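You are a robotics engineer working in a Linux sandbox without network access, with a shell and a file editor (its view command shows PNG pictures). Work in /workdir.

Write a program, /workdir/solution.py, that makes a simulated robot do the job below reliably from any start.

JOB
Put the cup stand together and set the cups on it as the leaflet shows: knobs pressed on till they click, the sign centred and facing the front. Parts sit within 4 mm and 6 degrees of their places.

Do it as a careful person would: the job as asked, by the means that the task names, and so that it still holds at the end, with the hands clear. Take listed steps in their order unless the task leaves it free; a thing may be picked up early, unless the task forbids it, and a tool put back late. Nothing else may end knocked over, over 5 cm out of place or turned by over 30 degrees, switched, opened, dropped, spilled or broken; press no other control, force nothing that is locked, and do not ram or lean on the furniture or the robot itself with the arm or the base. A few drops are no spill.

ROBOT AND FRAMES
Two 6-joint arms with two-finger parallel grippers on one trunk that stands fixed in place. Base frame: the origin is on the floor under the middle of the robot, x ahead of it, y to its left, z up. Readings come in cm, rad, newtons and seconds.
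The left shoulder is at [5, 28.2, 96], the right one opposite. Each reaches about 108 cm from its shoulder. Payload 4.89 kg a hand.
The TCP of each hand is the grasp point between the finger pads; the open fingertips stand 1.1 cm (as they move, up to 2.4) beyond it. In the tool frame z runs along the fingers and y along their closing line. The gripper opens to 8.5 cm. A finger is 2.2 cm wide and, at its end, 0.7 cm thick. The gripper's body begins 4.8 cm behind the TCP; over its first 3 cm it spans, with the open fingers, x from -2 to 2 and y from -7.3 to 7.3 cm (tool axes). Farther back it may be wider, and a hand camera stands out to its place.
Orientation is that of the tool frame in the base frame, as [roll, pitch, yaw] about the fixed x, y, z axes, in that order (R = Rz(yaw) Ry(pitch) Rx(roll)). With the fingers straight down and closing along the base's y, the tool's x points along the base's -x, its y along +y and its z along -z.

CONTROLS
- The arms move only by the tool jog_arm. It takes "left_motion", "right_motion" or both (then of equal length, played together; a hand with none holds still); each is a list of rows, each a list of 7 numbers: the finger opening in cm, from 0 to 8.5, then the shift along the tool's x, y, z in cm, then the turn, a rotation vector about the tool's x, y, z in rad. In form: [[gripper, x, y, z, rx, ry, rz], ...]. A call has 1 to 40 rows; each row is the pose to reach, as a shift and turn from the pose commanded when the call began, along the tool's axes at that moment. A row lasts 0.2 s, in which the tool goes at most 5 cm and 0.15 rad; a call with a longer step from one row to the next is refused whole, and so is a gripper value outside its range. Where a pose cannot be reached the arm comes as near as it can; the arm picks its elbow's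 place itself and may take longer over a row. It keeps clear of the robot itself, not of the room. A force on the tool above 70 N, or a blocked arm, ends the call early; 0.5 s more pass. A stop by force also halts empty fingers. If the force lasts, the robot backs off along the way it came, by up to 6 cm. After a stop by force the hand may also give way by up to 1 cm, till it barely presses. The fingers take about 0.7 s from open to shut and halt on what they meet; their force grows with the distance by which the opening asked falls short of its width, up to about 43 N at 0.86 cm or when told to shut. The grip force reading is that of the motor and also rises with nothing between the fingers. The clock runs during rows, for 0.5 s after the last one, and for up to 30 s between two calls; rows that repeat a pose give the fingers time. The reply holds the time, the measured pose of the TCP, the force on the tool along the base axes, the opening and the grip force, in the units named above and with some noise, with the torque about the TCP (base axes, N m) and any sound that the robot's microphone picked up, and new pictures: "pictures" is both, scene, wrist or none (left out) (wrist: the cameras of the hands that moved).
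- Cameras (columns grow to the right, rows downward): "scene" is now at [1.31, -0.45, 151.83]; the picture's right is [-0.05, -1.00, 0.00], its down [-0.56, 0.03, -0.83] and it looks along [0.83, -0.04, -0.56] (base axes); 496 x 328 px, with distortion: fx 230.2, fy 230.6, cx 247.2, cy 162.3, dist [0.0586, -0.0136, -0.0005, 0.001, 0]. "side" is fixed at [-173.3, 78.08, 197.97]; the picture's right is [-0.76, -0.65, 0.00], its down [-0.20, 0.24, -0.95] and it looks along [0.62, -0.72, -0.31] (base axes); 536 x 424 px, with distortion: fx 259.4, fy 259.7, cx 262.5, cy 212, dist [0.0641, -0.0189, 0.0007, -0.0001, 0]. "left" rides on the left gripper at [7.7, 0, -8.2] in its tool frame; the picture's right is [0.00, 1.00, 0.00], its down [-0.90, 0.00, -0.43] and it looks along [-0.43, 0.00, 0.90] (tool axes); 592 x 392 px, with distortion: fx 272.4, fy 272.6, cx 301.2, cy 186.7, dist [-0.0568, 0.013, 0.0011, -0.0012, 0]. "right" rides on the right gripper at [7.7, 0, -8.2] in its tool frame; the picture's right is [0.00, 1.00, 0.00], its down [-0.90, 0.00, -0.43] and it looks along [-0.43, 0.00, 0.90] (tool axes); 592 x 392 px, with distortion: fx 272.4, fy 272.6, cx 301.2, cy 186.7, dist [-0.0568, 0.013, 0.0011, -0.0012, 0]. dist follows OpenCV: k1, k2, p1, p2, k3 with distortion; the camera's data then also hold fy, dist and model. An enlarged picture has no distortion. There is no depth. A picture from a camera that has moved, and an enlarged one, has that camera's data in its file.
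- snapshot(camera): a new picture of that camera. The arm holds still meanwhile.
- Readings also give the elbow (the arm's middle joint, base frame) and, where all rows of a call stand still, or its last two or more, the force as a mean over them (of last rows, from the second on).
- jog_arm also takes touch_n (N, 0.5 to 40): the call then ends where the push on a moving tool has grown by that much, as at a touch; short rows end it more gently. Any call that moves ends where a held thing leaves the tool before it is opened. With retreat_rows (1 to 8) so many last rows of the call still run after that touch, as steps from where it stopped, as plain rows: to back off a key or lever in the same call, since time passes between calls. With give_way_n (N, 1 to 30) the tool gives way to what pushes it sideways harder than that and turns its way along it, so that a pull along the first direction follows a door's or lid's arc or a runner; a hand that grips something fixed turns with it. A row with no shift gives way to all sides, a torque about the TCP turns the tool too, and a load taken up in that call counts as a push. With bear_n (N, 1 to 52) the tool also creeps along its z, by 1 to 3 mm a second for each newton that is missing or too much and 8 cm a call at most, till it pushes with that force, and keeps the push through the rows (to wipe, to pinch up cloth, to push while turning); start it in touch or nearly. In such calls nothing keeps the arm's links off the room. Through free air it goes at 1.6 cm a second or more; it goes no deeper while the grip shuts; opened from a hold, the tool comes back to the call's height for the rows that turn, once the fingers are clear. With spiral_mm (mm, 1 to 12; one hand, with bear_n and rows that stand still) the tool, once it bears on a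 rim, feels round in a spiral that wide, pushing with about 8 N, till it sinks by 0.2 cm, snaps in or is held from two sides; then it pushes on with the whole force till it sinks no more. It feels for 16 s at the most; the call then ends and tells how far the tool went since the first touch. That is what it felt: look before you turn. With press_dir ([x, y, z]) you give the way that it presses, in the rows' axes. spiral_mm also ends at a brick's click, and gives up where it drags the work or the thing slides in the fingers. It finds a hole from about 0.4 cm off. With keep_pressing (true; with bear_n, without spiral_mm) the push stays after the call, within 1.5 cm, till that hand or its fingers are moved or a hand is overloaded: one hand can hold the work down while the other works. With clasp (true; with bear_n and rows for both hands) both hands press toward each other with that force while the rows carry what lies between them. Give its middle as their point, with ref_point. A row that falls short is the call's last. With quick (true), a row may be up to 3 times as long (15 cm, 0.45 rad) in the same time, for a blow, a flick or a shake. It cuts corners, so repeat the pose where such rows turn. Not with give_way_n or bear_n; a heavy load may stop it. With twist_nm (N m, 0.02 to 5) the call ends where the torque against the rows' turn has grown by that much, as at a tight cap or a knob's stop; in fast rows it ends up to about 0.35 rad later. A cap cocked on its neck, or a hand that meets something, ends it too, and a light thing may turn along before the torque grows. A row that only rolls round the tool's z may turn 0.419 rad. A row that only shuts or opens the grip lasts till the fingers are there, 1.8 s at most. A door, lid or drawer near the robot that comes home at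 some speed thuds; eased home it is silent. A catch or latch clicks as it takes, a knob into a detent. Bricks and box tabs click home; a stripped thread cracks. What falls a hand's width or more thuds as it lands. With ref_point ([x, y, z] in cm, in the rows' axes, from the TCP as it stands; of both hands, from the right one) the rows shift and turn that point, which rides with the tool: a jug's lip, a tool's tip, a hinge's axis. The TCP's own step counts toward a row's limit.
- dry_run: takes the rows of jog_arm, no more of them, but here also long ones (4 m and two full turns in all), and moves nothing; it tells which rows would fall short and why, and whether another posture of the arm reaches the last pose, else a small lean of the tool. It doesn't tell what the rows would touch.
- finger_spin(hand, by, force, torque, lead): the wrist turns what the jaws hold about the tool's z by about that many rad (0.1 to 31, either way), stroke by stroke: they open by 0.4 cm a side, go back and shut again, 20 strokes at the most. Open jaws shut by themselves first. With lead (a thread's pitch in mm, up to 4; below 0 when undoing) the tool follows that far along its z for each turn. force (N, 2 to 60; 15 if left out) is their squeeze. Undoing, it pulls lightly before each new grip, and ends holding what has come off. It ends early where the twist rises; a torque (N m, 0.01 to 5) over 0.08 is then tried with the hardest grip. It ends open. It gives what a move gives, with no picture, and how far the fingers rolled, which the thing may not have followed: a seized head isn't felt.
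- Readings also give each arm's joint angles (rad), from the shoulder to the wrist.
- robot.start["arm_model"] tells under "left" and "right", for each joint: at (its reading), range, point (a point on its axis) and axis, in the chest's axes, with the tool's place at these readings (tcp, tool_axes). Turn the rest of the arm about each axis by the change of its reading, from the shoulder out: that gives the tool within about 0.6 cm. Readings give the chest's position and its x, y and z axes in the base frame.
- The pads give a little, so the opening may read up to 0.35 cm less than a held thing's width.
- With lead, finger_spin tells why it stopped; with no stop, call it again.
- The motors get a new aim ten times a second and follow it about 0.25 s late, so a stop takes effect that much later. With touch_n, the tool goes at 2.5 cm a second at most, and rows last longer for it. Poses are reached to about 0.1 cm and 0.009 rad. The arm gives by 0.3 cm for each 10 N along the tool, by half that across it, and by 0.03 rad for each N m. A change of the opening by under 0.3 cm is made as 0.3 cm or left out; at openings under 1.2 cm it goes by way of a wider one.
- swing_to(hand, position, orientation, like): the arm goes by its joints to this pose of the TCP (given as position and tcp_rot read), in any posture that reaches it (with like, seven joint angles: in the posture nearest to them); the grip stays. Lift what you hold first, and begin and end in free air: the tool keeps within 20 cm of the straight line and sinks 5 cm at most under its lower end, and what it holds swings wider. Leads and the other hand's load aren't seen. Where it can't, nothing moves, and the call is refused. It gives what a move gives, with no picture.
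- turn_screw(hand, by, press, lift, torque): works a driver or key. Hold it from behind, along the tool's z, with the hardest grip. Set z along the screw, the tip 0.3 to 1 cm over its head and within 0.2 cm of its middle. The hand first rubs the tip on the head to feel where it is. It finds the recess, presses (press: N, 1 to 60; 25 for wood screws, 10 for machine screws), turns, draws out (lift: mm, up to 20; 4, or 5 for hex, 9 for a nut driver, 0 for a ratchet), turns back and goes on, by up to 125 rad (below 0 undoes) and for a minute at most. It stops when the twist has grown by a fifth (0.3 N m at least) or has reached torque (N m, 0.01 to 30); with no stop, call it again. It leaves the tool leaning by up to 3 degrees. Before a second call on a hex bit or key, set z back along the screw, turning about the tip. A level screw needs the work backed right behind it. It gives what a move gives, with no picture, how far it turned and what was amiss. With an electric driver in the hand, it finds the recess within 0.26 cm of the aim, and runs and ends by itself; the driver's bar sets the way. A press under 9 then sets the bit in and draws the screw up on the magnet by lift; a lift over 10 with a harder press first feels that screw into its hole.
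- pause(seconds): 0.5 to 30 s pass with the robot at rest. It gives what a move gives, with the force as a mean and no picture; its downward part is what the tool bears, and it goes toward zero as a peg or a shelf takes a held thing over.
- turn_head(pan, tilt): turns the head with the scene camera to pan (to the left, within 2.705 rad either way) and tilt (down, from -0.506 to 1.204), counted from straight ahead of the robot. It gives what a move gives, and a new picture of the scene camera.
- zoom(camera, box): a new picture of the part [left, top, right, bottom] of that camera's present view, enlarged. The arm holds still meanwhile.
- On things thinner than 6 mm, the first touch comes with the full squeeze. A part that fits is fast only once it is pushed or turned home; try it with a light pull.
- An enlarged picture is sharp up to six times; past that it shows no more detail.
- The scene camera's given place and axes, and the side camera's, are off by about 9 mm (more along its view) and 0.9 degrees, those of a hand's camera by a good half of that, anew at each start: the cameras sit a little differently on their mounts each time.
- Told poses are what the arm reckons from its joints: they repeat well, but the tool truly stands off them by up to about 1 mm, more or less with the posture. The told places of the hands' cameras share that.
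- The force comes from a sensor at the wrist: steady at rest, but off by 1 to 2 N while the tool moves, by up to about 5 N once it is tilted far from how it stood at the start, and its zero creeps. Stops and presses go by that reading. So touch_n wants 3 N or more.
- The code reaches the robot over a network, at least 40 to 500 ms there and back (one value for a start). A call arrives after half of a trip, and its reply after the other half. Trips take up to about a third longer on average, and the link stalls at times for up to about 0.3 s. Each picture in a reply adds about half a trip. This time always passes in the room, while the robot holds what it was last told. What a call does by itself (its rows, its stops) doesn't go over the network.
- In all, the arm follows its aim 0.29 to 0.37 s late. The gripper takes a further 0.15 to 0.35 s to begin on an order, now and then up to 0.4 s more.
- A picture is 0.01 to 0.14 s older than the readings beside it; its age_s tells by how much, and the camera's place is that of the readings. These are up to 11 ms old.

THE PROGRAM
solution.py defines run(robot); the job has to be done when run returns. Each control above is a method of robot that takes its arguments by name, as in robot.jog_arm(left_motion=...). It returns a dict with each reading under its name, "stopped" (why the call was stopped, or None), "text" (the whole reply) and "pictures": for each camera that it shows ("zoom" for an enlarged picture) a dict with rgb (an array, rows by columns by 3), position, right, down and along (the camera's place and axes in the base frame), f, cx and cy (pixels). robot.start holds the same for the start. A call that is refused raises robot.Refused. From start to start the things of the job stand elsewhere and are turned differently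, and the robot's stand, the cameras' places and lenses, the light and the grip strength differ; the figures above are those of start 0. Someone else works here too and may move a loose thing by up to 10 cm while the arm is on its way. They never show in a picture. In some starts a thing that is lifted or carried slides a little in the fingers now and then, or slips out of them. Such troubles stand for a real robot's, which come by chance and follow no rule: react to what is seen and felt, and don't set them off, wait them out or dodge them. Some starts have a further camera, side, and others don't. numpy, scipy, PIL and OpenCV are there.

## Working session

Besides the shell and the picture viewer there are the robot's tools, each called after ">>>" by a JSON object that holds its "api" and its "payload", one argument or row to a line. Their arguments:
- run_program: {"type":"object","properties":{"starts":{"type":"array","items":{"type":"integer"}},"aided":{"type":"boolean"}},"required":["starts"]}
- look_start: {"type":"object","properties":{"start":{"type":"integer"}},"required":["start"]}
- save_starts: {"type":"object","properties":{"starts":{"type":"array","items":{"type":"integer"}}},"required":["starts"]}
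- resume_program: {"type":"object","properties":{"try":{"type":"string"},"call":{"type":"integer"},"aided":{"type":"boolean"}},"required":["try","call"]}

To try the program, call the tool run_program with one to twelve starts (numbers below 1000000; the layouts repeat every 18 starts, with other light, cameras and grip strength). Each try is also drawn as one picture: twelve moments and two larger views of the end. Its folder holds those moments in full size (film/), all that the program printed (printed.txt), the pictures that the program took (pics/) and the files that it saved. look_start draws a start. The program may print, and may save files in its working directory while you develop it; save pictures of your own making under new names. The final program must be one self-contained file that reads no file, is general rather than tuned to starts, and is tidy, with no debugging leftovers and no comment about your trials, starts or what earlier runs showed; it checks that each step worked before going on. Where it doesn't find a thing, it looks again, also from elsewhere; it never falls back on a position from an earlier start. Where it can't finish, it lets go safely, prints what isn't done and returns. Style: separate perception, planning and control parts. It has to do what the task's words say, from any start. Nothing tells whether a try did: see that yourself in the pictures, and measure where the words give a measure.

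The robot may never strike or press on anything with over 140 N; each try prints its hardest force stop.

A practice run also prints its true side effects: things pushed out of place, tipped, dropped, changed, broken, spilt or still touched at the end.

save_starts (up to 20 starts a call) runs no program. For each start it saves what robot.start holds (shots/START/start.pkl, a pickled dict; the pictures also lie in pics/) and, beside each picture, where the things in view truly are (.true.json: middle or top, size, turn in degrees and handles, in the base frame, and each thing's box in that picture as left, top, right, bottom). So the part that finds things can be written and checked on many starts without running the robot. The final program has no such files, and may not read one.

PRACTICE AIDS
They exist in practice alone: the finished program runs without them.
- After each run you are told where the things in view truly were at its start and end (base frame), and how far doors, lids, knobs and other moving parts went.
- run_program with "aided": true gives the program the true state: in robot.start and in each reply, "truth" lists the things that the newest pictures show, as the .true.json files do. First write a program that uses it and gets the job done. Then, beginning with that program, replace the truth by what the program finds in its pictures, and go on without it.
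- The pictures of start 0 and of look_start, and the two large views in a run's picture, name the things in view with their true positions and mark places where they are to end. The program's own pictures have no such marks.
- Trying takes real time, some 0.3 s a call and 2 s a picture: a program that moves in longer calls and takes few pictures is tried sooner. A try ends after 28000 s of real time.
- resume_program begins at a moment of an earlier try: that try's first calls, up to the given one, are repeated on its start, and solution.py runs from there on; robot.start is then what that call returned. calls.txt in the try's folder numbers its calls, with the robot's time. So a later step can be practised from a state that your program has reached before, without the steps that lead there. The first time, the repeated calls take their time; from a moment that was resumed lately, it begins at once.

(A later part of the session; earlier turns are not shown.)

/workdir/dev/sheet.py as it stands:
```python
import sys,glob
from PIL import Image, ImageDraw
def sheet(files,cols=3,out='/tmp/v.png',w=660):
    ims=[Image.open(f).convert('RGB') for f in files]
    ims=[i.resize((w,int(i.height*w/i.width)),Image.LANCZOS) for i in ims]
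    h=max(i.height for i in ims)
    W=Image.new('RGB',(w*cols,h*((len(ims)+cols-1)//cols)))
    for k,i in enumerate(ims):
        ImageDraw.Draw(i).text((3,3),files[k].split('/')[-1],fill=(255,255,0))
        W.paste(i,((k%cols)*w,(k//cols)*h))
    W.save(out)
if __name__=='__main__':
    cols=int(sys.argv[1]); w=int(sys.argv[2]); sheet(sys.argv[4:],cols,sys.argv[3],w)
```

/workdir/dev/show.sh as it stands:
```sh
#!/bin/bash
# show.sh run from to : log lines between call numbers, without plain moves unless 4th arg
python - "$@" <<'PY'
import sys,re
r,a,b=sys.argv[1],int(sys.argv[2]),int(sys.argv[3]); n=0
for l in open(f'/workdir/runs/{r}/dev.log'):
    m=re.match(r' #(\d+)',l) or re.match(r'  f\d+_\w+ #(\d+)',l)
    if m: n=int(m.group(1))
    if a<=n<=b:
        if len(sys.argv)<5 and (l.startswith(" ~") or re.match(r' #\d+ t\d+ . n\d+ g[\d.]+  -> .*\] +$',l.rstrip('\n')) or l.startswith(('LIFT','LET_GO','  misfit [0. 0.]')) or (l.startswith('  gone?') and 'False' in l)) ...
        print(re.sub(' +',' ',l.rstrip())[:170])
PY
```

```bash
cd /workdir/dev && cat src/f1_grips.py; ls /workdir/runs | tail -14
```

```text
# ---- Grips ----

TILTS = np.arange(-5, 6) * 0.15
FALLEN_TILTS = (0, 0.3, -0.3, 0.6, 0.8, 0.95, -0.6)
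TIP_CLEARANCE = 0.25
LIFT_OUT = {SIDE: 2.5, POST: 3.5, SIGN: 2.8}
HOVER = 1.3
PECK = 0.14


@dataclass
class Grip:
    """The tool's pose in a part's frame, the width between the pads there, and how awkward it is."""
    pose: np.ndarray
    width: float
    opening: float
    cost: float


def pinches(shape):
    """Where an upright part is taken: the point, the tool's yaw, the width, how far the pads go past, a cost."""
    across, along = (math.pi / 2, -math.pi / 2), (0, math.pi)
    if shape is SIDE:
        points = [((0, 4, 8.5), 0), ((0, 4, 9.1), 0.2), ((0, -1.5, 5.2), 1.5)]
        return [(point, yaw, 1.6, 1.8, cost + 3 * (yaw < 0)) for point, cost in points for yaw in across]
    if shape is SHELF:
        return [((x, 0, 0), yaw, 5.6, 0.9, 0.3 * abs(x + 2 * math.cos(yaw)) + 0.05 * x * x)
                for x in (0, -2, 2, -4.5, 4.5, -8, 8, -11, 11) for yaw in along]
    if shape is POST:
        return [((0, 0, z), yaw, 1.6, 1.8, 0.3 * (z - 16) + (yaw in along)) for z in (16.5, 17.5) for yaw in across + along]
    if shape is SIGN:
        return [((x, 0, 3.6), yaw, 0.5, 1.8, 0.25 * abs(x)) for x in range(-6, 7, 2) for yaw in along]
    if shape is KNOB:
        return [((0, 0, 0), 0, 1.8, 0.9, 0)]
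    return [((0, 0, 2.9), 0, 5.0, 1.3, 0)]


def fallen_pinches(shape):
    """Where a part that lies on its side is taken: the points in its own frame and the width there."""
    return {
        SIDE: [((0, 6, 9.0), 6.0), ((0, 6, 8.2), 6.0)],
        KNOB: [((0, 0, 1.75), 1.8), ((0, 0, 0.25), 1.8)],
        POST: [((0, 0, z), 1.6) for z in (10, 13, 15.5)],
        SIGN: [((x, 0, 2.75), 5.5) for x in (0, -3, 3)],
        CUP: [((0, 0, 2.9), 5.0), ((0, 0, 1.7), 4.6)],
    }.get(shape, [])


@functools.cache
def grips(shape):
    """All ways to hold the part, the best first."""
    options = [(np.eye(4), *pinch, tilt) for pinch in pinches(shape) for tilt in TILTS]
    options += [(rest, apply(rest, point), yaw, width, 1.1, 6.0, tilt) for rest in FALLEN[shape] if rest[2, 2] > -0.9
                for point, width in fallen_pinches(shape) for yaw in (0, math.pi) for tilt in FALLEN_TILTS]
    found = []
    for rest, (x, y, z), yaw, width, past, cost, tilt in options:
        z = max(z, TIP_CLEARANCE + past * math.cos(tilt) + 1.1 * abs(math.sin(tilt)))
        place = inverse(rest) @ hand_pose((x, y, z), yaw, tilt) @ shift(z=past - fingertip(width))
        if gripper(width + 0.8).moved(place).gap(shape.solid) > 0.25:
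            found.append(Grip(place, width, width + 1.7, cost + 4 * abs(tilt - 0.02) + 6 * tilt ** 2))
    return sorted(found, key=lambda grip: grip.cost)


def rim_grips():
    """Grips for sliding the base: one finger in a groove, the other outside."""
    return [Grip(hand_pose((x, y, 1.5 + fingertip(2.7)), yaw), 2.7, 3.5, 0.1 * abs(y))
            for x in (-12.16, 12.16) for y in (-8, -4, 0) for yaw in (math.pi / 2, -math.pi / 2)]


def spins(shape):
    """The turns about the upright axis that leave the part looking the same."""
    return np.array([upright(0, 0, 0, 2 * math.pi * k / shape.symmetry) for k in range(shape.symmetry)])


def strain(arm, poses, rise):
    """How hard it is for the arm to take these poses and to rise from them; infinite where it cannot."""
    slack = np.minimum(arm.slack(poses), arm.slack(shift(z=rise) @ poses))
    tilt = np.arccos(np.clip(-poses[..., 2, 2], -1, 1))
    cost = 0.6 * np.maximum(5 - slack, 0) + 0.4 * np.abs(arm.roll(poses)) + 20 * np.maximum(tilt - 0.8, 0)
    return np.where((slack < SLACK) | (tilt > 1.65) | (np.abs(poses[..., 2, 1]) > 0.4) & (tilt < 1.4), np.inf, cost)


def tightness(arm, place, body, obstacles, rise):
    """How tight it is for the hand at this pose and on its way up; infinite where it would touch."""
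    if arm.clearance(place, body, obstacles) < 0.12:
        return math.inf
    gap = min(arm.clearance(shift(z=z) @ place, body, obstacles) for z in (1.0, rise))
    return math.inf if gap < 0.3 else 5 * max(1.1 - gap, 0)


def blindness(place, grip, obstacles, rise):
    """The cost of the hand's camera not seeing the foot of a part that it holds so high over that place."""
    foot, eye = place[:3, 3] + rise * UP, (place @ grip.pose @ CAMERA)[:3, 3] + rise * UP
    return 3.0 * obstacles.hides(eye, (foot + unit((eye - foot) * (1, 1, 0)))[None])[0]


def best_spin(arm, place, shape, grip, obstacles, rise, budget=math.inf):
    """The easiest of the part's like poses at this place for the grip, and its cost."""
    poses = place @ spins(shape)
    strains = strain(arm, poses @ grip.pose, rise)
    body = gripper(grip.opening) + fingers(grip.width)
    best = None, math.inf
    for k in np.argsort(strains):
        if strains[k] >= min(budget, best[1]):
            break
        cost = strains[k] + tightness(arm, poses[k] @ grip.pose, body, obstacles, rise)
        cost += blindness(poses[k], grip, obstacles, rise)
        best = (poses[k], cost) if cost < best[1] else best
    return best


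def pecks(home):
    """Spots round a pose of the tool at which to feel for a hollow.  A held part is least certain along the pads."""
    closing = unit(home[:3, 1] * (1, 1, 0))
    steps = sorted((x * x + 2 * y * y, x, y) for x in range(-3, 4) for y in range(-2, 3))
    return [tuple(PECK * (x * np.cross(closing, UP) + y * closing)[:2]) for rank, x, y in steps if rank < 12]


# ---- Transfers ----


@dataclass(eq=False)
class Transfer:
    """A way to take a part and to set it down, with the part's poses at both ends."""
    hand: object
    thing: Thing
    grip: Grip
    start: np.ndarray
    goal: np.ndarray
    cost: float


def lift_out(thing):
    return LIFT_OUT.get(thing.shape, 3.0)


def taking_cost(scene, hands, thing, place):
    """How hard it would be to take the thing from that place."""
    obstacles, best = scene.obstacles(thing), math.inf
    for grip, hand in itertools.product(grips(thing.shape), hands):
        cost = best_spin(hand.arm, place, thing.shape, grip, obstacles, lift_out(thing), best - grip.cost)[1]
        best = min(best, grip.cost + cost)
    return best


def plan_transfer(scene, hands, things, goal, depth):
    """The easiest way to bring one of the things to the goal, where it goes in so deep; or None."""
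    best = None
    for thing in things:
        obstacles = scene.obstacles(thing)
        for grip, hand in itertools.product(grips(thing.shape), hands):
            budget = (best.cost if best else math.inf) - grip.cost
            end, setting = best_spin(hand.arm, goal, thing.shape, grip, obstacles, depth + HOVER, budget)
            if setting < budget:
                start, taking = best_spin(hand.arm, thing.pose, thing.shape, grip, obstacles, lift_out(thing),
                                          budget - setting)
                if taking + setting < budget:
                    best = Transfer(hand, thing, grip, start, end, grip.cost + taking + setting)
    return best


def plan_seat(scene, hands, seat, things):
    """The transfer that fills the seat and leaves the best parts for the other seats of its kind; or None."""
    if seat.shape.symmetry > 2:
        things = [thing for thing in things if lean_of(thing.pose) < 0.4]
    if seat.shape.symmetry > 2 or len(things) == 1:
        return plan_transfer(scene, hands, things, scene.place_of(seat), seat.depth)
    seats = [other for other in scene.empty_seats() if other.shape is seat.shape]
    scenes = [scene] + [scene.foreseen(scene.base.pose, other) for other in seats[1:]]
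    options = [[plan_transfer(then, hands, [thing], scene.place_of(other), other.depth) for thing in things]
               for other, then in zip(seats, scenes)]
    orders = [order for order in itertools.permutations(range(len(things))) if options[0][order[0]]]
    if orders:
        order = min(orders, key=lambda order: sum(row[k].cost if row[k] else 30 for row, k in zip(options, order)))
        return options[0][order[0]]


def free_spots(scene, thing, near, keep_out):
    """Spots on the table with room for the thing and the fingers, the handiest near a point first."""
    area = scene.open_area(thing) & scene.bare & ~covered(keep_out)
    crowd = ~scene.bare | covered(keep_out + Solid.union(other.solid() for other in scene.others(thing)))
    room = cv2.distanceTransform((~crowd | (scene.inset(GRID) < 1)).astype(np.uint8), cv2.DIST_L2, 3) * CELL
    radius = min(np.linalg.norm(thing.shape.corners[:, :2], axis=1).max(), 4.5)
    cost = (0.3 * np.linalg.norm(GRID - near, axis=2) + 5 * np.maximum(radius + 2.8 - room, 0)
            + np.maximum(GRID[..., 0] - 82, 0) + 2 * np.maximum(radius + 5 - scene.inset(GRID), 0))
    cost[~area | (room < radius + 1.5) | (scene.inset(GRID) < radius + 2.0)] = np.inf
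    while np.isfinite(cost.min()):
        spot = GRID[np.unravel_index(cost.argmin(), cost.shape)]
        yield np.append(spot, scene.height)
        cost[np.linalg.norm(GRID - spot, axis=2) < 3] = np.inf


def resting_poses(scene, thing, spot):
    """The poses in which the thing has room at the spot: upright where it stands so by itself, else lying."""
    rests = [resting(thing.shape)] * (thing.shape not in (POST, SIGN))
    if not rests or lean_of(thing.pose) > 0.4:
        rests += [rest for rest in FALLEN[thing.shape] if rest[2, 2] > -0.9]
    others = Solid.union(other.solid() for other in scene.others(thing) if other.corners()[:, 2].max() > spot[2] + 0.3)
    for rest in rests:
        for yaw in yaws_of(Thing(thing.shape, rest), math.pi / 6):
            there = Thing(thing.shape, upright(*spot, yaw) @ rest, thing.colour)
            if (there.solid().gap(others) > 1.0 and scene.inset(there.corners()).min() > 1.0
                    and scene.bare[covered(there.solid())].all()):
                yield there


def plan_parking(scene, hands, thing, keep_out, later):
    """A transfer that sets the thing down outside of the solid, where it is handy in the later scene; or None."""
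    best, best_cost = None, math.inf
    for rank, spot in enumerate(itertools.islice(free_spots(scene, thing, thing.pose[:2, 3], keep_out), 40)):
        for there in resting_poses(scene, thing, spot):
            cost = 0.3 * rank + 10 * lean_of(there.pose)
            cost += taking_cost(later, hands, thing, there.pose) if cost < best_cost else math.inf
            transfer = cost < best_cost and plan_transfer(scene, hands, [thing], there.pose, 0)
            if transfer and cost + transfer.cost < best_cost:
                best, best_cost = transfer, cost + transfer.cost
    return best


def plan_stopover(scene, hands, thing, seat):
    """A transfer of the thing to a spot from which it can go to the seat, or at least be stood up; or None."""
    near = (thing.pose[:2, 3] + scene.place_of(seat)[:2, 3]) / 2 - (12, 0)
    spots = itertools.islice(free_spots(scene, thing, near, Solid.of()), 30)
    best, best_cost = None, math.inf
    for rank, spot in enumerate(itertools.chain([apply(scene.base.pose, (0, 0, 2))] * (thing.shape is SIDE), spots)):
        if best and rank > 5:
            break
        for there in resting_poses(scene, thing, spot):
            transfer = plan_transfer(scene, hands, [thing], there.pose, 0)
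            if transfer and rank + transfer.cost < best_cost:
                there.pose = transfer.goal
                then = scene.with_only(*scene.others(thing), there)
                if thing.shape.symmetry > 2 and lean_of(there.pose) > 1:
                    onward, detour = plan_transfer(then, hands, [there], upright(*spot), 0), 15
                else:
                    onward, detour = plan_seat(then, hands, seat, [there]), 0
                if onward and rank + transfer.cost + onward.cost + detour < best_cost:
                    best, best_cost = transfer, rank + transfer.cost + onward.cost + detour
    return best


# ---- Where to build ----


def building_strain(scene, hands, places):
    """For each place of the base, how hard the parts that cannot be held aslant are to put on."""
    total = np.zeros(len(places))
    for shape in (SIDE, SHELF, POST, SIGN):
        seats = [seat for seat in scene.seats if seat.shape is shape and not seat.part]
        costs = np.full((len(seats), len(seats), len(places)), 60.0)
        for row, thing in zip(costs, scene.loose(seats[0]) if seats else []):
            obstacles = scene.obstacles(*scene.loose(seats[0]))
            for grip, hand in itertools.product(grips(shape), hands):
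                taking = best_spin(hand.arm, thing.pose, shape, grip, obstacles, lift_out(thing))[1]
                for k, seat in enumerate(seats if taking < math.inf else []):
                    poses = places[:, None] @ (seat.pose @ spins(shape) @ grip.pose)
                    row[k] = np.minimum(row[k], grip.cost + taking + strain(hand.arm, poses, seat.depth + HOVER).min(1))
        total += np.min([costs[range(len(seats)), order].sum(0) for order in itertools.permutations(range(len(seats)))], 0)
    return total


def swept(base, goal):
    """The room that the base passes through as it slides straight to the goal."""
    return Solid.union(BASE.solid.moved(place) for place in slide(base.pose, goal, 3.0))


def slide(start, goal, step):
    """Upright poses from one to the other, both included."""
    spin = wrap(yaw_of(goal) - yaw_of(start))
    count = max(1, math.ceil((apart(start, goal) + 20 * abs(spin)) / step))
    return [upright(*start[:3, 3] + share * (goal[:3, 3] - start[:3, 3]), yaw_of(start) + share * spin)
            for share in np.linspace(0, 1, count + 1)]


def in_the_way(scene, goal):
    """The knobs that the base would push on its way or crowd at the goal."""
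    path, end = swept(scene.base, goal), BASE.solid.moved(goal)
    return [thing for thing in scene.others(*scene.stand())
            if thing.shape is KNOB and (thing.solid().gap(path) < 0.8 or thing.solid().gap(end) < 1.2)]


def plan_site(scene, hands):
    """The place for the base at which the stand is easiest to build, counting the trouble of sliding it there."""
    here = scene.base.pose
    offsets = np.array(list(itertools.product(np.arange(-22, 1, 1.0), np.arange(-12, 13, 1.5), (-0.24, -0.12, 0, 0.12, 0.24))))
    places = np.array([upright(here[0, 3] + x, here[1, 3] + y, here[2, 3], yaw_of(here) + yaw) for x, y, yaw in offsets])
    ways = np.hypot(offsets[:, 0], offsets[:, 1]) + 15 * np.abs(offsets[:, 2])
    costs = building_strain(scene, hands, places) + 0.15 * ways + 2 * (ways > 0)
    fixed = Solid.union(thing.solid() for thing in scene.others(*scene.stand()) if thing.shape is not KNOB)
    racks, shelves = (Solid.union(thing.solid() for thing in scene.things if thing.shape is shape) for shape in (RACK, SHELF))
    if scene.leaflet:
        fixed += LEAFLET_FOOT.solid.moved(scene.leaflet.pose)
    least = min(1.0, scene.base.solid().gap(fixed) - 0.1)
    best, best_cost = here, math.inf
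    for k in np.argsort(costs):
        if costs[k] >= best_cost:
            break
        if scene.inset(apply(places[k], BASE.corners)).min() > 1.5 and swept(scene.base, places[k]).gap(fixed) >= least:
            body = BASE.solid.moved(places[k])
            cost = (costs[k] + 2 * len(in_the_way(scene, places[k])) + 4 * max(3.0 - body.gap(racks), 0)
                    + 8 * max(3.0 - body.gap(shelves), 0) + 3 * max(2.5 - body.gap(fixed), 0))
            if cost < best_cost:
                best, best_cost = places[k], cost
    return best


def plan_slide(scene, hands, goal):
    """The easiest way to slide the base to the goal; or None."""
    obstacles, best = scene.obstacles(scene.base), None
    places = np.array(slide(scene.base.pose, goal, 3.0))
    for grip, hand in itertools.product(rim_grips(), hands):
        cost = grip.cost + strain(hand.arm, places @ grip.pose, 4.0).max()
        cost += max(tightness(hand.arm, place @ grip.pose, gripper(grip.opening), obstacles, 4.0) for place in places)
        if cost < (best.cost if best else math.inf):
            best = Transfer(hand, scene.base, grip, scene.base.pose, goal, cost)
    return best
018_start129
019_start0
020_start115
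020_start117
020_start119
020_start125
020_start129
020_start130
020_start131
020_start132
020_start133
020_start134
020_start135
020_start136
```

```bash
cd /workdir/dev && grep -n "SETBACK\|^FILL" ../runs/020_start130/dev.log | head -60; ./show.sh 020_start130 355 760 | cut -c1-165 | head -130
```

```text
27:FILL side [-10.   -1.5   1.2]
150:SETBACK the base is not where it was
186:FILL side [-10.   -1.5   1.2]
242:FILL side [10.  -1.5  1.2]
278:FILL shelf [ 0.  -7.5  4.2]
307:FILL shelf [ 0.  -1.5  7.7]
335:FILL shelf [ 0.   4.5 11.2]
362:FILL knob [-10.    4.5  12.4]
387:FILL knob [10.   4.5 12.4]
411:FILL knob [-10.   -1.5   8.9]
435:FILL knob [10.  -1.5  8.9]
460:FILL knob [-10.   -7.5   5.4]
485:FILL knob [10.  -7.5  5.4]
508:FILL post [-10.    9.7   0.4]
522:SETBACK stopped in row 13 (right hand): the force on the tool changed by as much as was asked; the commanded pose now lies on the row's line, as far along as the tool got
730:SETBACK the post cannot be set down
763:FILL post [-10.    9.7   0.4]
776:SETBACK stopped in row 14 (right hand): the force on the tool changed by as much as was asked; the commanded pose now lies on the row's line, as far along as the tool got
831:FILL post [-10.    9.7   0.4]
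1345:SETBACK the post does not go in
1350:SETBACK there is no free way
1406:FILL post [-10.    9.7   0.4]
1428:SETBACK the post is not where it was put
 #356 t956 l n3 g0.0 {'touch_n': 12.5} -> [ 67.58 -13.04 83.37] op 1.76 F [-0.9, 0.6, 0.0] T [-0.11, -0.09, 0.03]
LINE_UP knob [10. -7.5 5.4]
 f081_heldknob #357 sup 1.00/1.00 n 8 d [ 0.01 -0.02 0.03 0. -0.02 -0. ] OK
 f082_base #357 sup 0.95/0.92 n 71 d [ 0.05 -0.1 -0. 0. 0. -0.15] OK
INSERT knob [10. -7.5 5.4]
 #359 t963 l n26 g0.0 {'touch_n': 5.0} -> [ 67.52 -13.07 81.22] op 1.76 F [-0.9, -0.1, 1.3] T [-0.02, -0.12, 0.02] stopped in row 23 (left hand): TOUCH
 #360 t966 l n7 g0.0 {'bear_n': 20} -> [ 67.57 -13.06 80.84] op 1.76 F [-2.3, 1.7, 19.8] T [-0.05, 0.01, 0.01] {'heard': 'snap'}
 SEATED knob left True 2 [-0.01 0.09 -0.28] toolx [ 0. -1. 0.]
FILL post [-10. 9.7 0.4]
BRING post right cost 3.7 grip [ 0. 0.18 18.07] tilt 0.30 post [-10. 9.7 0.4]
TAKE post right cost 3.7 grip [ 0. 0.18 18.07] tilt 0.30
 f083_post #365 sup 1.00/1.00 n 63 d [-0.09 0.04 0. 0. 0. -0.25] OK
 #367 t984 r n6 g3.3 {'touch_n': 5.0} -> [ 74.43 -28.06 91.61] op 3.2 F [0.4, -0.2, 0.0] T [0.0, 0.04, 0.0]
 #372 t1013 r n13 g0.0 {'touch_n': 12.5} -> [82.95 8.13 95.46] op 1.6 F [0.8, 0.5, -0.2] T [-0.08, -0.05, -0.04] stopped in row 13 (right hand): TOUCH
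SETBACK stopped in row 13 (right hand): the force on the tool changed by as much as was asked; the commanded pose now lies on the row's line, as far along as the too
LAY_DOWN
PUT_DOWN [ 74.28 -28.02 73.55]
 #377 t1040 r n7 g0.0 {'touch_n': 12.5} -> [ 74.49 -28.08 95.15] op 1.6 F [0.3, -0.9, -0.5] T [0.08, 0.04, -0.02]
 f084_heldpost #378 sup 0.89/0.56 n 39 d [-0.03 0.02 -0.01 -0.02 0.09 -0.01] OK
 peck #384-389 at [ 0.01 -0. 3.49] h 2.31 end [0.01 0.02 2.31] F [ 0.1 -0.8 5. ] Ty 0.09
 peck #393-396 at [-0.05 -0.22 2.38] h 2.33 end [-0.06 -0.24 2.33] F [ 0.5 -0.7 5. ] Ty 0.08
 peck #400-402 at [-0.05 0.19 2.39] h 2.34 end [-0.05 0.16 2.34] F [ 0.2 -0.3 4.3] Ty 0.03
 peck #406-409 at [ 0.15 -0.01 2.42] h 2.34 end [ 0.2 -0. 2.34] F [ 0. -0.7 4.4] Ty 0.14
 peck #413-415 at [-0.26 0.02 2.35] h 2.34 end [-0.17 0.04 2.34] F [-0.1 -0.8 4.7] Ty 0.09
 peck #419-422 at [ 0.22 -0.18 2.48] h 2.35 end [ 0.2 -0.3 2.35] F [0.9 0. 4.9] Ty 0.14
 peck #426-429 at [-0.11 -0.1 2.41] h 2.34 end [-0.26 -0.1 2.34] F [ 0. -0.8 4.1] Ty 0.09
 peck #433-435 at [0.18 0.08 2.41] h 2.37 end [0.22 0.08 2.37] F [-0.5 -0.1 4.7] Ty 0.07
 peck #439-441 at [-0.16 0.21 2.41] h 2.35 end [-0.11 0.21 2.35] F [ 0.5 -0.1 4.5] Ty 0.15
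 peck #443-446 at [-0. -0.27 2.45] h 2.34 end [-0.04 -0.29 2.34] F [ 1. -0.5 5.1] Ty 0.12
 peck #449-452 at [0.03 0.31 2.46] h 2.36 end [0.09 0.44 2.35] F [-0.3 -0.9 4.6] Ty 0.15
 peck #455-457 at [ 0.11 -0.27 2.46] h 2.36 end [ 0.1 -0.32 2.36] F [ 0.8 -0.3 4.8] Ty 0.05
 peck #461-464 at [-0.23 -0.26 2.42] h 2.35 end [-0.28 -0.22 2.35] F [ 0.1 -0.7 4.5] Ty 0.12
 peck #468-470 at [0.26 0.26 2.38] h 2.35 end [0.31 0.33 2.35] F [-0.4 0.2 4.7] Ty 0.16
 peck #474-477 at [-0.23 0.34 2.4 ] h 2.36 end [-0.23 0.35 2.36] F [ 0.2 -0.9 4.7] Ty 0.14
 peck #481-483 at [ 0.35 -0.02 2.37] h 2.37 end [ 0.3 -0.09 2.37] F [1. 0.2 5.3] Ty 0.01
 peck #487-489 at [-0.3 0.08 2.41] h 2.38 end [-0.3 0.09 2.38] F [ 0.2 -1.3 4.7] Ty 0.12
 peck #493-496 at [ 0.03 -0.51 2.43] h 2.38 end [-0.05 -0.38 2.38] F [ 0.1 -0.4 6.9] Ty 0.15
 peck #500-502 at [ 0.33 -0.18 2.38] h 2.37 end [ 0.34 -0.19 2.37] F [-0.1 0. 4.2] Ty 0.21
 peck #506-509 at [-0.35 -0.06 2.42] h 2.38 end [-0.35 -0.05 2.38] F [ 0. -0.8 4.4] Ty 0.07
 peck #513-515 at [0.36 0.11 2.41] h 2.38 end [0.37 0.1 2.38] F [-0.2 0. 6.7] Ty 0.14
 peck #519-521 at [-0.33 0.16 2.38] h 2.38 end [-0.3 0.17 2.38] F [ 0.1 -0.4 4.5] Ty 0.14
 peck #523-525 at [0.01 0.44 2.42] h 2.39 end [0.05 0.52 2.39] F [-0.8 0. 4.5] Ty 0.19
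 peck #529-531 at [ 0.19 -0.49 2.48] h 2.40 end [ 0.24 -0.44 2.4 ] F [ 0.3 -0.1 5.3] Ty 0.16
 peck #535-538 at [-0.25 -0.46 2.51] h 2.40 end [-0.31 -0.48 2.4 ] F [ 0. -1.2 4.8] Ty 0.05
 peck #540-542 at [0.16 0.39 2.44] h 2.40 end [0.18 0.49 2.4 ] F [-0.8 -0.2 4.7] Ty 0.19
 peck #546-549 at [-0.17 0.4 2.51] h 2.39 end [-0.19 0.37 2.39] F [ 0.1 -1. 4.5] Ty 0.14
SETBACK the post cannot be set down
LAY_DOWN
 #551 t1287 r n12 g0.0 {'touch_n': 5.0} -> [ 74.85 -27.93 94.03] op 1.6 F [0.5, -0.4, 0.3] T [0.0, 0.08, 0.0] stopped in row 3 (right hand): TOUCH
LOOK_AGAIN
 f085_base #563 sup 0.92/0.88 n 2341 d [ 0.02 0.02 -0. 0. 0. 0.02] OK
 f086_rack #563 sup 0.96/0.94 n 486 d [-0.07 -0.02 0. 0. 0. -0.38] OK
 f087_signholder #563 sup 0.70/0.68 n 341 d [ 0.02 0. 0. 0. 0. -0. ] OK
 f088_post #563 sup 0.81/0.80 n 227 d [ 0.04 -0.5 -0. 0. 0. -0.51] OK
 f089_cup #563 sup 0.92/0.89 n 154 d [ 0.01 -0.06 0. 0. 0. -3.61] OK
 f090_cup #563 sup 0.78/0.77 n 181 d [-0.02 0.04 0. 0. 0. 1.48] OK
 f091_cup #563 sup 0.87/0.85 n 176 d [-0.05 -0.03 0. 0. 0. 0.12] OK
 f092_cup #563 sup 0.95/0.92 n 123 d [-0.05 -0.06 0. 0. 0. 1.5 ] OK
 f093_cup #563 sup 0.73/0.72 n 181 d [-0.05 0.04 0. 0. 0. 1.37] OK
 f094_cup #563 sup 0.77/0.72 n 145 d [-0.04 0. 0. 0. 0. -0.88] OK
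SEARCH
 face 0.37628281116485596
 things 23 missing [] empty 9
FILL post [-10. 9.7 0.4]
BRING post right cost 3.3 grip [ 0. 0.18 17.07] tilt 0.30 post [-10. 9.7 0.4]
TAKE post right cost 3.3 grip [ 0. 0.18 17.07] tilt 0.30
 f095_post #567 sup 0.89/0.68 n 71 d [-0.05 -0.06 -0. -0.01 -0. 2.03] OK
 #569 t1329 r n6 g3.3 {'touch_n': 5.0} -> [ 74.29 -27.85 92.99] op 3.31 F [0.5, -0.4, 0.5] T [0.02, 0.04, 0.01]
 #574 t1359 r n14 g0.0 {'touch_n': 12.5} -> [82.95 8.08 94.52] op 1.6 F [0.3, 1.2, 0.3] T [-0.09, -0.05, -0.05] stopped in row 14 (right hand): TOUCH
SETBACK stopped in row 14 (right hand): the force on the tool changed by as much as was asked; the commanded pose now lies on the row's line, as far along as the too
LAY_DOWN
PUT_DOWN [ 74.12 -27.79 75.96]
 #579 t1386 r n7 g0.0 {'touch_n': 12.5} -> [ 74.4 -27.86 96.56] op 1.6 F [0.4, -0.7, -0.2] T [0.05, 0.06, -0.01]
 f096_heldpost #580 sup 0.85/0.47 n 36 d [-0.05 0.02 0.02 -0. -0.26 -0. ] OK
 peck #586-594 at [ 0.13 -0.09 3.56] h -0.05 end [ 0.13 -0.05 -0.05] F [ 0.4 -0.5 0.5] Ty 0.05 T
LAY_DOWN
LOOK_AGAIN
 f097_base #606 sup 0.93/0.89 n 2351 d [ 0.01 0.01 -0. 0. 0. -0. ] OK
 f098_rack #606 sup 0.95/0.92 n 484 d [0.01 0. 0. 0. 0. 0.03] OK
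 f099_signholder #606 sup 0.71/0.69 n 338 d [-0.01 0. 0. 0. 0. -0.08] OK
 f100_post #606 sup 0.81/0.80 n 227 d [ 0.09 0.04 0. 0.01 0. -0.96] OK
 f101_cup #606 sup 0.94/0.90 n 159 d [0. 0. 0. 0. 0. 0.59] OK
 f102_cup #606 sup 0.78/0.78 n 174 d [ 0.01 -0.02 0. 0. 0. -3.9 ] OK
 f103_cup #606 sup 0.83/0.79 n 180 d [ 0.01 -0.06 0. 0. 0. 2.24] OK
 f104_cup #606 sup 0.90/0.81 n 121 d [ 0.01 -0.03 0. 0. 0. 0.62] OK
 f105_cup #606 sup 0.74/0.71 n 181 d [ 0.05 -0.11 0. 0. 0. 0.97] OK
 f106_cup #606 sup 0.73/0.67 n 144 d [ 0.04 0.01 0. 0. 0. -1.31] OK
SEARCH
 face 0.38682180643081665
 things 23 missing [] empty 9
FILL post [-10. 9.7 0.4]
BRING post right cost 3.3 grip [ 0. 0.18 17.07] tilt 0.30 post [-10. 9.7 0.4]
TAKE post right cost 3.3 grip [ 0. 0.18 17.07] tilt 0.30
 f107_post #610 sup 0.85/0.56 n 72 d [ 0.09 -0.07 0. 0.08 0.02 -13.9 ] OK
 #612 t1456 r n7 g3.3 {'touch_n': 5.0} -> [ 74.23 -28.15 93. ] op 3.31 F [0.7, -0.7, 0.1] T [0.04, 0.08, 0.0]
 #617 t1485 r n14 g0.0 {'touch_n': 12.5} -> [83.03 8.14 93.4 ] op 1.6 F [0.4, 1.4, 0.0] T [-0.02, 0.09, -0.05]
LINE_UP post [-10. 9.7 0.4]
 f108_heldpost #618 sup 0.88/0.84 n 35 d [-0.01 -0.01 -0.02 -0.02 -0.04 -0. ] OK
 f109_base #618 sup 0.77/0.74 n 56 d [-0.1 0.01 -0. 0. 0. -0.04] OK
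INSERT post [-10. 9.7 0.4]
 peck #623-624 at [-0.06 -0.02 2.93] h 2.54 end [ 0.02 -0.07 2.54] F [0.1 1.2 1. ] Ty -0.03 T
 peck #627-628 at [-0.02 0.16 2.81] h 2.53 end [-0.03 0.31 2.53] F [0.2 0.8 0.7] Ty -0.17 T
 peck #632-633 at [-0.07 -0.24 2.78] h 2.53 end [-0.09 -0.22 2.53] F [0.2 1. 0.4] Ty 0.06 T
 peck #636-637 at [-0.11 -0. 2.84] h 2.53 end [-0.11 0.09 2.53] F [0.1 0.9 0.5] Ty -0.02 T
 peck #641-642 at [ 0.17 -0.02 2.82] h 2.51 end [ 0.2 -0.02 2.51] F [ 0.3 2.4 -0.2] Ty -0.05 T
 peck #645-646 at [-0.13 0.13 2.79] h 2.55 end [-0.18 0.24 2.55] F [0.5 0.9 0.4] Ty -0.04 T
 peck #650-651 at [0.21 0.14 2.9 ] h 2.55 end [0.23 0.18 2.55] F [0. 2.4 0.2] Ty -0.08 T
 peck #655-656 at [-0.16 -0.18 2.79] h 2.56 end [-0.19 -0.18 2.56] F [0.7 0. 0.6] Ty -0.09 T
 peck #660-661 at [ 0.16 -0.08 2.83] h 2.57 end [ 0.18 -0.08 2.57] F [0.2 2.3 0.2] Ty -0.04 T
 peck #665-666 at [-0.02 0.37 2.89] h 2.57 end [-0.13 0.34 2.57] F [0.6 0.8 0.4] Ty -0.01 T
 peck #670-671 at [ 0.01 -0.42 2.83] h 2.60 end [ 0.05 -0.39 2.6 ] F [0.6 1.7 0.1] Ty 0.01 T
 peck #675-676 at [-0.18 0.36 2.91] h 2.57 end [-0.25 0.47 2.57] F [0.7 0.4 0.5] Ty -0.07 T
 peck #680-681 at [0.09 0.26 2.88] h 2.56 end [0.13 0.26 2.56] F [0.4 1.7 0. ] Ty 0.03 T
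 peck #685-686 at [-0.1 -0.32 2.88] h 2.58 end [-0.19 -0.34 2.58] F [0.8 0.2 0.7] Ty -0.09 T
 peck #689-690 at [ 0.13 -0.25 2.9 ] h 2.59 end [ 0.14 -0.25 2.59] F [0.2 1.8 0.1] Ty -0.04 T
 peck #694-695 at [-0.26 0.06 2.89] h 2.62 end [-0.35 0.09 2.62] F [ 0.7 -0.3 0.5] Ty -0.04 T
 peck #699-700 at [0.24 0.07 2.79] h 2.63 end [ 0.35 -0.01 2.63] F [0.4 2.6 0.1] Ty -0.05 T
 peck #704-705 at [-0.02 0.47 2.92] h 2.60 end [-0.01 0.55 2.6 ] F [0.2 1. 0.6] Ty 0.00 T
 peck #709-710 at [-0.25 0.08 2.9 ] h 2.63 end [-0.25 0.09 2.63] F [ 1.2 -0.1 0. ] Ty 0.01 T
 peck #714-715 at [0.22 0.18 2.89] h 2.63 end [0.27 0.18 2.63] F [0.2 2.4 0.1] Ty -0.06 T
 peck #719-720 at [-0.29 -0.26 2.92] h 2.64 end [-0.33 -0.28 2.64] F [ 0.6 -0.1 0.9] Ty -0.05 T
 peck #724-725 at [ 0.28 -0.08 2.96] h 2.67 end [ 0.3 -0.11 2.67] F [-0.1 2. -0.3] Ty -0.02 T
 peck #729-730 at [-0. -0.55 3.04] h 2.69 end [-0. -0.51 2.69] F [0.3 0.7 0.7] Ty -0.06 T
 peck #733-734 at [-0.13 0.45 3.01] h 2.65 end [-0.14 0.59 2.65] F [0.5 0.1 0.5] Ty -0.09 T
 peck #738-739 at [0.18 0.48 2.96] h 2.68 end [0.18 0.52 2.68] F [0.6 2. 0.2] Ty -0.05 T
 peck #743-744 at [-0.09 -0.5 2.99] h 2.67 end [-0.16 -0.55 2.67] F [0.5 0.6 0.8] Ty -0.09 T
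 peck #748-749 at [ 0.16 -0.38 2.97] h 2.69 end [ 0.16 -0.37 2.69] F [0.7 2.2 0. ] Ty -0.04 T
 SEATED post right False 131 [ 0.09 -0.3 2.9 ] toolx [0. 0.96 0.3 ]
LINE_UP post [-10. 9.7 0.4]
 f110_heldpost #752 sup 0.91/0.87 n 35 d [-0.39 -0.01 0.17 0.34 3.02 0.09] OK
```

```bash
cd /workdir/runs/020_start130 && python ../../dev/sheet.py 3 620 /tmp/s.png f083_post.jpg f084_heldpost.jpg f095_post.jpg f096_heldpost.jpg f107_post.jpg f108_heldpost.jpg && ../../dev/show.sh 020_start130 362 384 all | cut -c1-170
```

```text
 #362 t970 l n6 g3.5 -> [ 67.47 -13.06 84.26] op 3.52 F [-0.8, 0.2, -0.6] T [-0.05, -0.08, 0.0]
FILL post [-10. 9.7 0.4]
BRING post right cost 3.7 grip [ 0. 0.18 18.07] tilt 0.30 post [-10. 9.7 0.4]
TAKE post right cost 3.7 grip [ 0. 0.18 18.07] tilt 0.30
 #363 t976 l n22 g3.5 -> [ 49.99 42.09 113.88] op 3.52 F [1.1, -0.8, 0.6] T [0.09, 0.19, 0.04]
 #364 t980 r n13 g3.3 -> [ 74.4 -28.04 96.11] op 3.2 F [0.3, -0.8, -0.3] T [0.07, 0.05, -0.04]
 f083_post #365 sup 1.00/1.00 n 63 d [-0.09 0.04 0. 0. 0. -0.25] OK
 #366 t982 r n3 g3.3 -> [ 74.52 -28.06 94.62] op 3.2 F [0.2, -0.6, 0.0] T [0.05, 0.02, -0.02]
 #367 t984 r n6 g3.3 {'touch_n': 5.0} -> [ 74.43 -28.06 91.61] op 3.2 F [0.4, -0.2, 0.0] T [0.0, 0.04, 0.0]
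 #368 t986 r n1 g0.0 -> [ 74.43 -28.05 91.61] op 1.6 F [0.4, -0.2, 0.0] T [-0.01, 0.06, 0.0]
LIFT
 #369 t988 r n8 g0.0 -> [ 74.41 -28.07 95.1 ] op 1.6 F [0.6, -0.3, -1.2] T [0.0, 0.1, -0.02]
 #370 t998 r n40 g0.0 -> [ 76.99 -11.04 114.07] op 1.6 F [0.6, -0.4, -0.7] T [0.03, 0.06, 0.01]
 #371 t1006 r n34 g0.0 -> [ 81.18 6.99 108.73] op 1.6 F [0.5, 0.5, -1.1] T [-0.05, 0.05, -0.02]
 #372 t1013 r n13 g0.0 {'touch_n': 12.5} -> [82.95 8.13 95.46] op 1.6 F [0.8, 0.5, -0.2] T [-0.08, -0.05, -0.04] stopped in row 13 (right hand): TOUCH
SETBACK stopped in row 13 (right hand): the force on the tool changed by as much as was asked; the commanded pose now lies on the row's line, as far along as the tool got
LAY_DOWN
 #373 t1014 r n1 g0.0 -> [82.95 8.13 95.46] op 1.6 F [1.0, 0.4, -0.8] T [-0.08, 0.0, -0.05]
 #374 t1016 r n4 g0.0 -> [82.93 8.04 98.4 ] op 1.6 F [0.8, 0.3, -1.9] T [-0.03, 0.08, -0.03]
PUT_DOWN [ 74.28 -28.02 73.55]
 #375 t1025 r n40 g0.0 -> [ 70.6 -7.99 108.41] op 1.6 F [0.7, 0.2, -1.0] T [-0.07, 0.1, 0.01]
 #376 t1034 r n39 g0.0 -> [ 74.33 -28. 108.3 ] op 1.6 F [0.2, -0.7, -0.6] T [0.05, 0.02, -0.02]
 #377 t1040 r n7 g0.0 {'touch_n': 12.5} -> [ 74.49 -28.08 95.15] op 1.6 F [0.3, -0.9, -0.5] T [0.08, 0.04, -0.02]
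 f084_heldpost #378 sup 0.89/0.56 n 39 d [-0.03 0.02 -0.01 -0.02 0.09 -0.01] OK
 #379 t1042 r n2 g0.0 -> [ 74.4 -28.07 95.13] op 1.6 F [-0.3, -0.6, 0.0] T [0.03, 0.24, -0.02]
 #380 t1044 r n2 g0.0 -> [ 74.46 -28. 95.11] op 1.6 F [0.1, -0.9, -0.3] T [0.03, 0.14, -0.04]
 #381 t1045 r n2 g0.0 -> [ 74.49 -28.06 95.11] op 1.6 F [0.9, -0.3, 0.0] T [0.11, -0.01, -0.01]
 #382 t1046 r n2 g0.0 -> [ 74.43 -28. 95.07] op 1.6 F [1.4, -1.0, -0.7] T [-0.03, 0.01, -0.01]
 #383 t1048 r n2 g0.0 -> [ 74.41 -28.05 95.12] op 1.6 F [1.2, -0.7, -0.6] T [0.05, 0.04, -0.04]
 #384 t1049 r n2 g0.0 -> [ 74.38 -28.03 95.11] op 1.6 F [0.2, -0.5, -0.7] T [0.01, 0.12, -0.02]
 ~385 t1052 r n9 g0.0 {'touch_n': 5.0} -> [ 74.38 -28.03 94.16] op 1.6 F [0.8, -0.7, -0.2] T [0.03, 0.11, -0.02]
 ~386 t1053 r n2 g0.0 -> [ 74.37 -28.03 94.03] op 1.6 F [0.4, -0.8, 0.0] T [0.06, 0.03, -0.01]
 ~387 t1055 r n2 g0.0 -> [ 74.36 -28.03 93.94] op 1.6 F [0.4, -0.6, 0.3] T [0.05, 0.03, -0.02]
 ~388 t1056 r n2 g0.0 -> [ 74.37 -28.03 93.93] op 1.6 F [0.4, -0.6, 2.7] T [0.02, 0.06, -0.01]
 ~389 t1057 r n2 g0.0 -> [ 74.38 -28.03 93.93] op 1.6 F [0.1, -0.8, 5.0] T [0.04, 0.09, -0.01]
 peck #384-389 at [ 0.01 -0. 3.49] h 2.31 end [0.01 0.02 2.31] F [ 0.1 -0.8 5. ] Ty 0.09
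```

View /tmp/s.png

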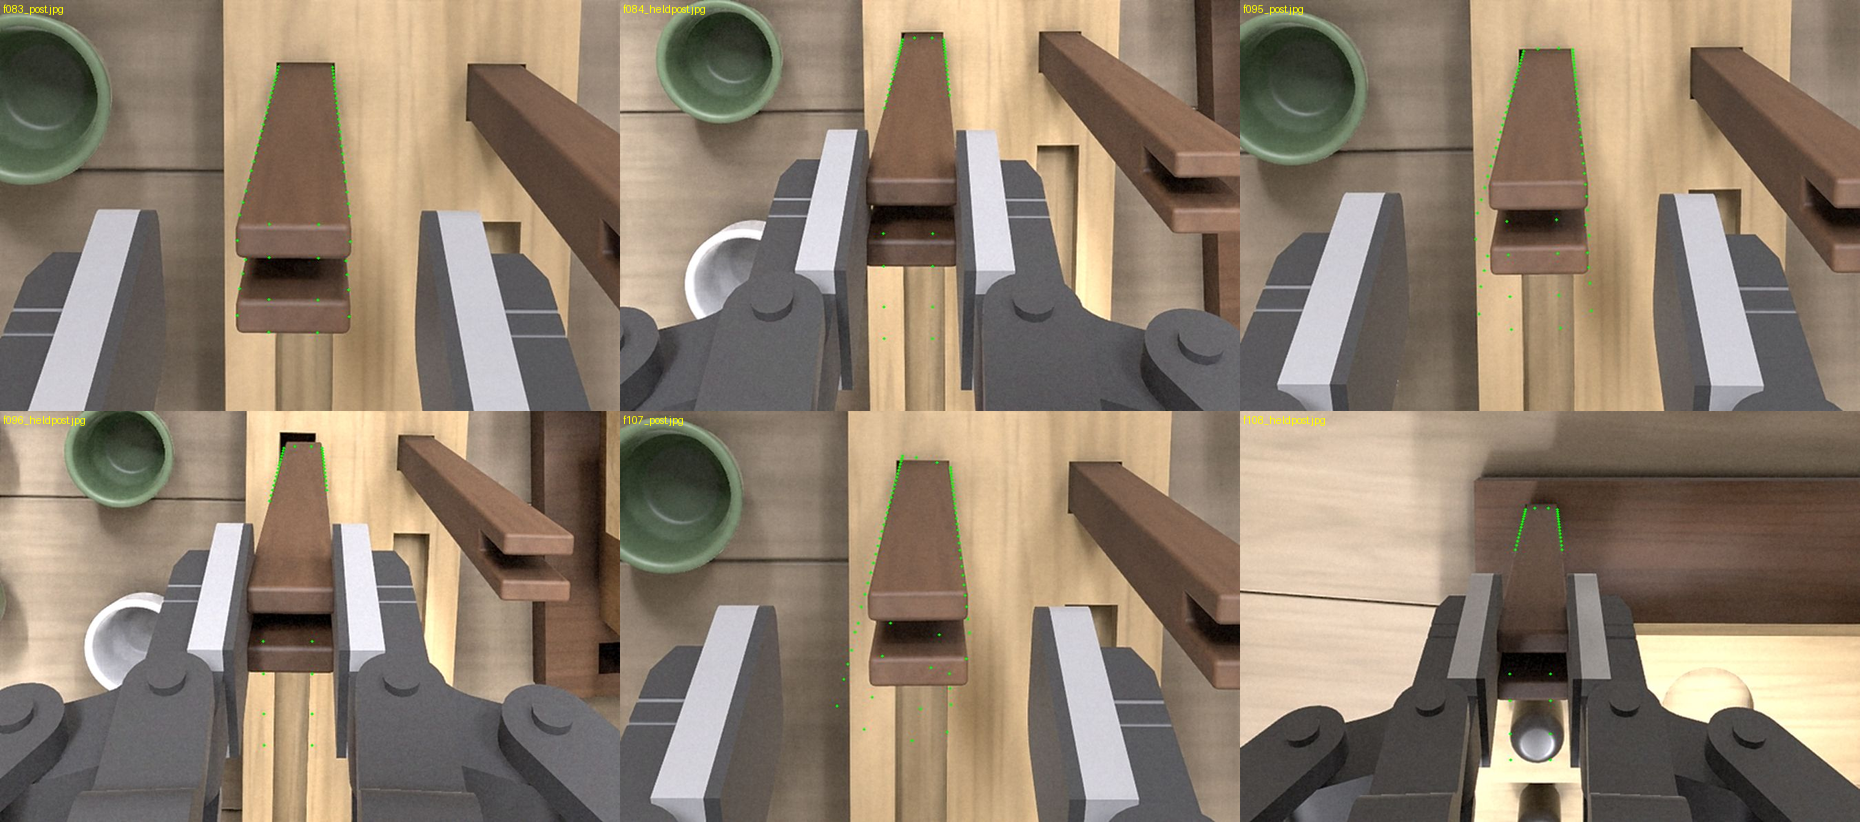

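```bash
cd /workdir/runs && L=$(grep -n "^FILL sign" 020_start134/dev.log | head -1 | cut -d: -f1); sed -n "$L,+32p" 020_start134/dev.log | cut -c1-170; grep -n "signholder\|_sign " 020_start134/dev.log | head; ls 020_start134 | grep -v "^f[0-9]\|state_"; 
```

```text
FILL sign [ 0.    9.7  17.15]
BRING sign right cost 3.3 grip [ 0.09 -0.    4.18] tilt 0.15 sign [ 0.    9.7  17.15]
TAKE sign right cost 3.3 grip [ 0.09 -0.    4.18] tilt 0.15
 #435 t1039 r n5 g2.2  -> [ 76.19 -22.97  93.57] op 2.2 F [-1.0, 1.1, 0.2] T [-0.15, -0.12, -0.03]  
 #436 t1047 r n8 g2.2 {'touch_n': 12.5} -> [ 65.35 -33.98  82.26] op 2.2 F [-0.6, 0.5, 0.1] T [-0.06, -0.07, 0.0]  
  f074_sign #437 sup 1.00/1.00 n 27 d [-0.01 -0.05  0.    0.    0.    0.17] OK
 #438 t1049 r n3 g2.2  -> [ 65.46 -34.01  80.78] op 2.2 F [-0.8, 0.9, 0.6] T [-0.13, -0.1, -0.01]  
 #439 t1051 r n7 g2.2 {'touch_n': 5.0} -> [ 65.5  -34.03  77.7 ] op 2.2 F [-0.4, 0.3, 0.0] T [-0.03, -0.07, -0.01]  
 #440 t1052 r n1 g0.0  -> [ 65.5  -34.03  77.7 ] op 0.48 F [-0.9, 0.5, 0.6] T [0.0, -0.11, 0.01]  
LIFT
 #441 t1054 r n7 g0.0  -> [ 65.46 -33.99  80.51] op 0.48 F [-0.5, 0.4, -1.0] T [-0.04, -0.08, -0.02]  
 #442 t1062 r n33 g0.0  -> [83.89 -2.49 97.93] op 0.48 F [-0.8, 0.5, 0.2] T [-0.09, -0.13, -0.01]  
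LINE_UP sign [ 0.    9.7  17.15]
  f075_heldsign #443 sup 1.00/1.00 n 18 d [ 0.    0.07  0.01  0.03 -0.01  0.09] OK
  f076_base #443 sup 0.88/0.83 n 294 d [ 0.04 -0.03  0.    0.    0.   -0.03] OK
 #444 t1063 r n2 g0.0  -> [83.9  -2.5  97.79] op 0.48 F [-0.5, 0.3, -0.3] T [-0.03, -0.08, 0.0]  
 #445 t1065 r n2 g0.0  -> [83.82 -2.51 97.92] op 0.48 F [-1.0, 0.5, -0.8] T [-0.05, -0.12, -0.03]  
 #446 t1066 r n3 g0.0  -> [83.93 -2.51 97.83] op 0.48 F [-1.2, 0.6, -0.2] T [-0.08, -0.16, -0.02]  
INSERT sign [ 0.    9.7  17.15]
 #447 t1073 r n36 g0.0 {'touch_n': 5.0} -> [83.93 -2.49 94.3 ] op 0.48 F [-1.2, 0.4, 1.0] T [0.02, -0.16, -0.01] stopped in row 34 (right hand): TOUCH 
  SEATED sign right True 1 [ 0.01  0.05 -0.  ] toolx [ 0.99  0.   -0.15]
 #448 t1075 r n1 g2.2  -> [83.93 -2.49 94.31] op 2.2 F [-1.0, 0.6, 0.7] T [-0.1, -0.14, -0.01]  
 #449 t1077 r n6 g2.2  -> [83.89 -2.51 98.84] op 2.2 F [-0.5, 0.5, -0.7] T [-0.04, -0.05, -0.03]  
SITS_WELL sign [ 0.    9.7  17.15]
 #450 t1082 r n22 g2.2  -> [ 80.92  -2.36 110.28] op 2.2 F [-1.2, 1.1, 0.1] T [-0.16, -0.17, -0.04]  
 #452 t1086 r n14 g2.2  -> [ 80.61  -6.77 111.78] op 2.2 F [-1.2, 0.7, -0.2] T [-0.07, -0.16, -0.09]  
  f077_base #453 sup 0.82/0.80 n 841 d [-0.05 -0.02  0.    0.    0.    0.11] OK
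  f078_sign #453 sup 0.86/0.31 n 146 d [-0.27  0.03  0.11  0.39  0.21  0.16] OK
  misfit [0.28 0.47]
FILL red cup [-4.   4.5 12. ]
BRING red cup right cost 0.7 grip [0.   0.   3.68] tilt 0.00 red cup [-4.   4.5 12. ]
TAKE red cup right cost 0.7 grip [0.   0.   3.68] tilt 0.00
 #454 t1089 r n10 g6.7  -> [ 77.06 -30.11  93.27] op 6.68 F [-1.2, 0.7, -0.2] T [-0.09, -0.17, -0.02]  
581:  f074_sign #437 sup 1.00/1.00 n 27 d [-0.01 -0.05  0.    0.    0.    0.17] OK
603:  f078_sign #453 sup 0.86/0.31 n 146 d [-0.27  0.03  0.11  0.39  0.21  0.16] OK
838:  f111_signholder #619 sup 0.72/0.64 n 235 d [-0.92 -0.07  0.    0.    0.   -0.19] OK
calls.txt
dev.log
film
film.png
pics
printed.txt
scene.pkl
solution.py
```

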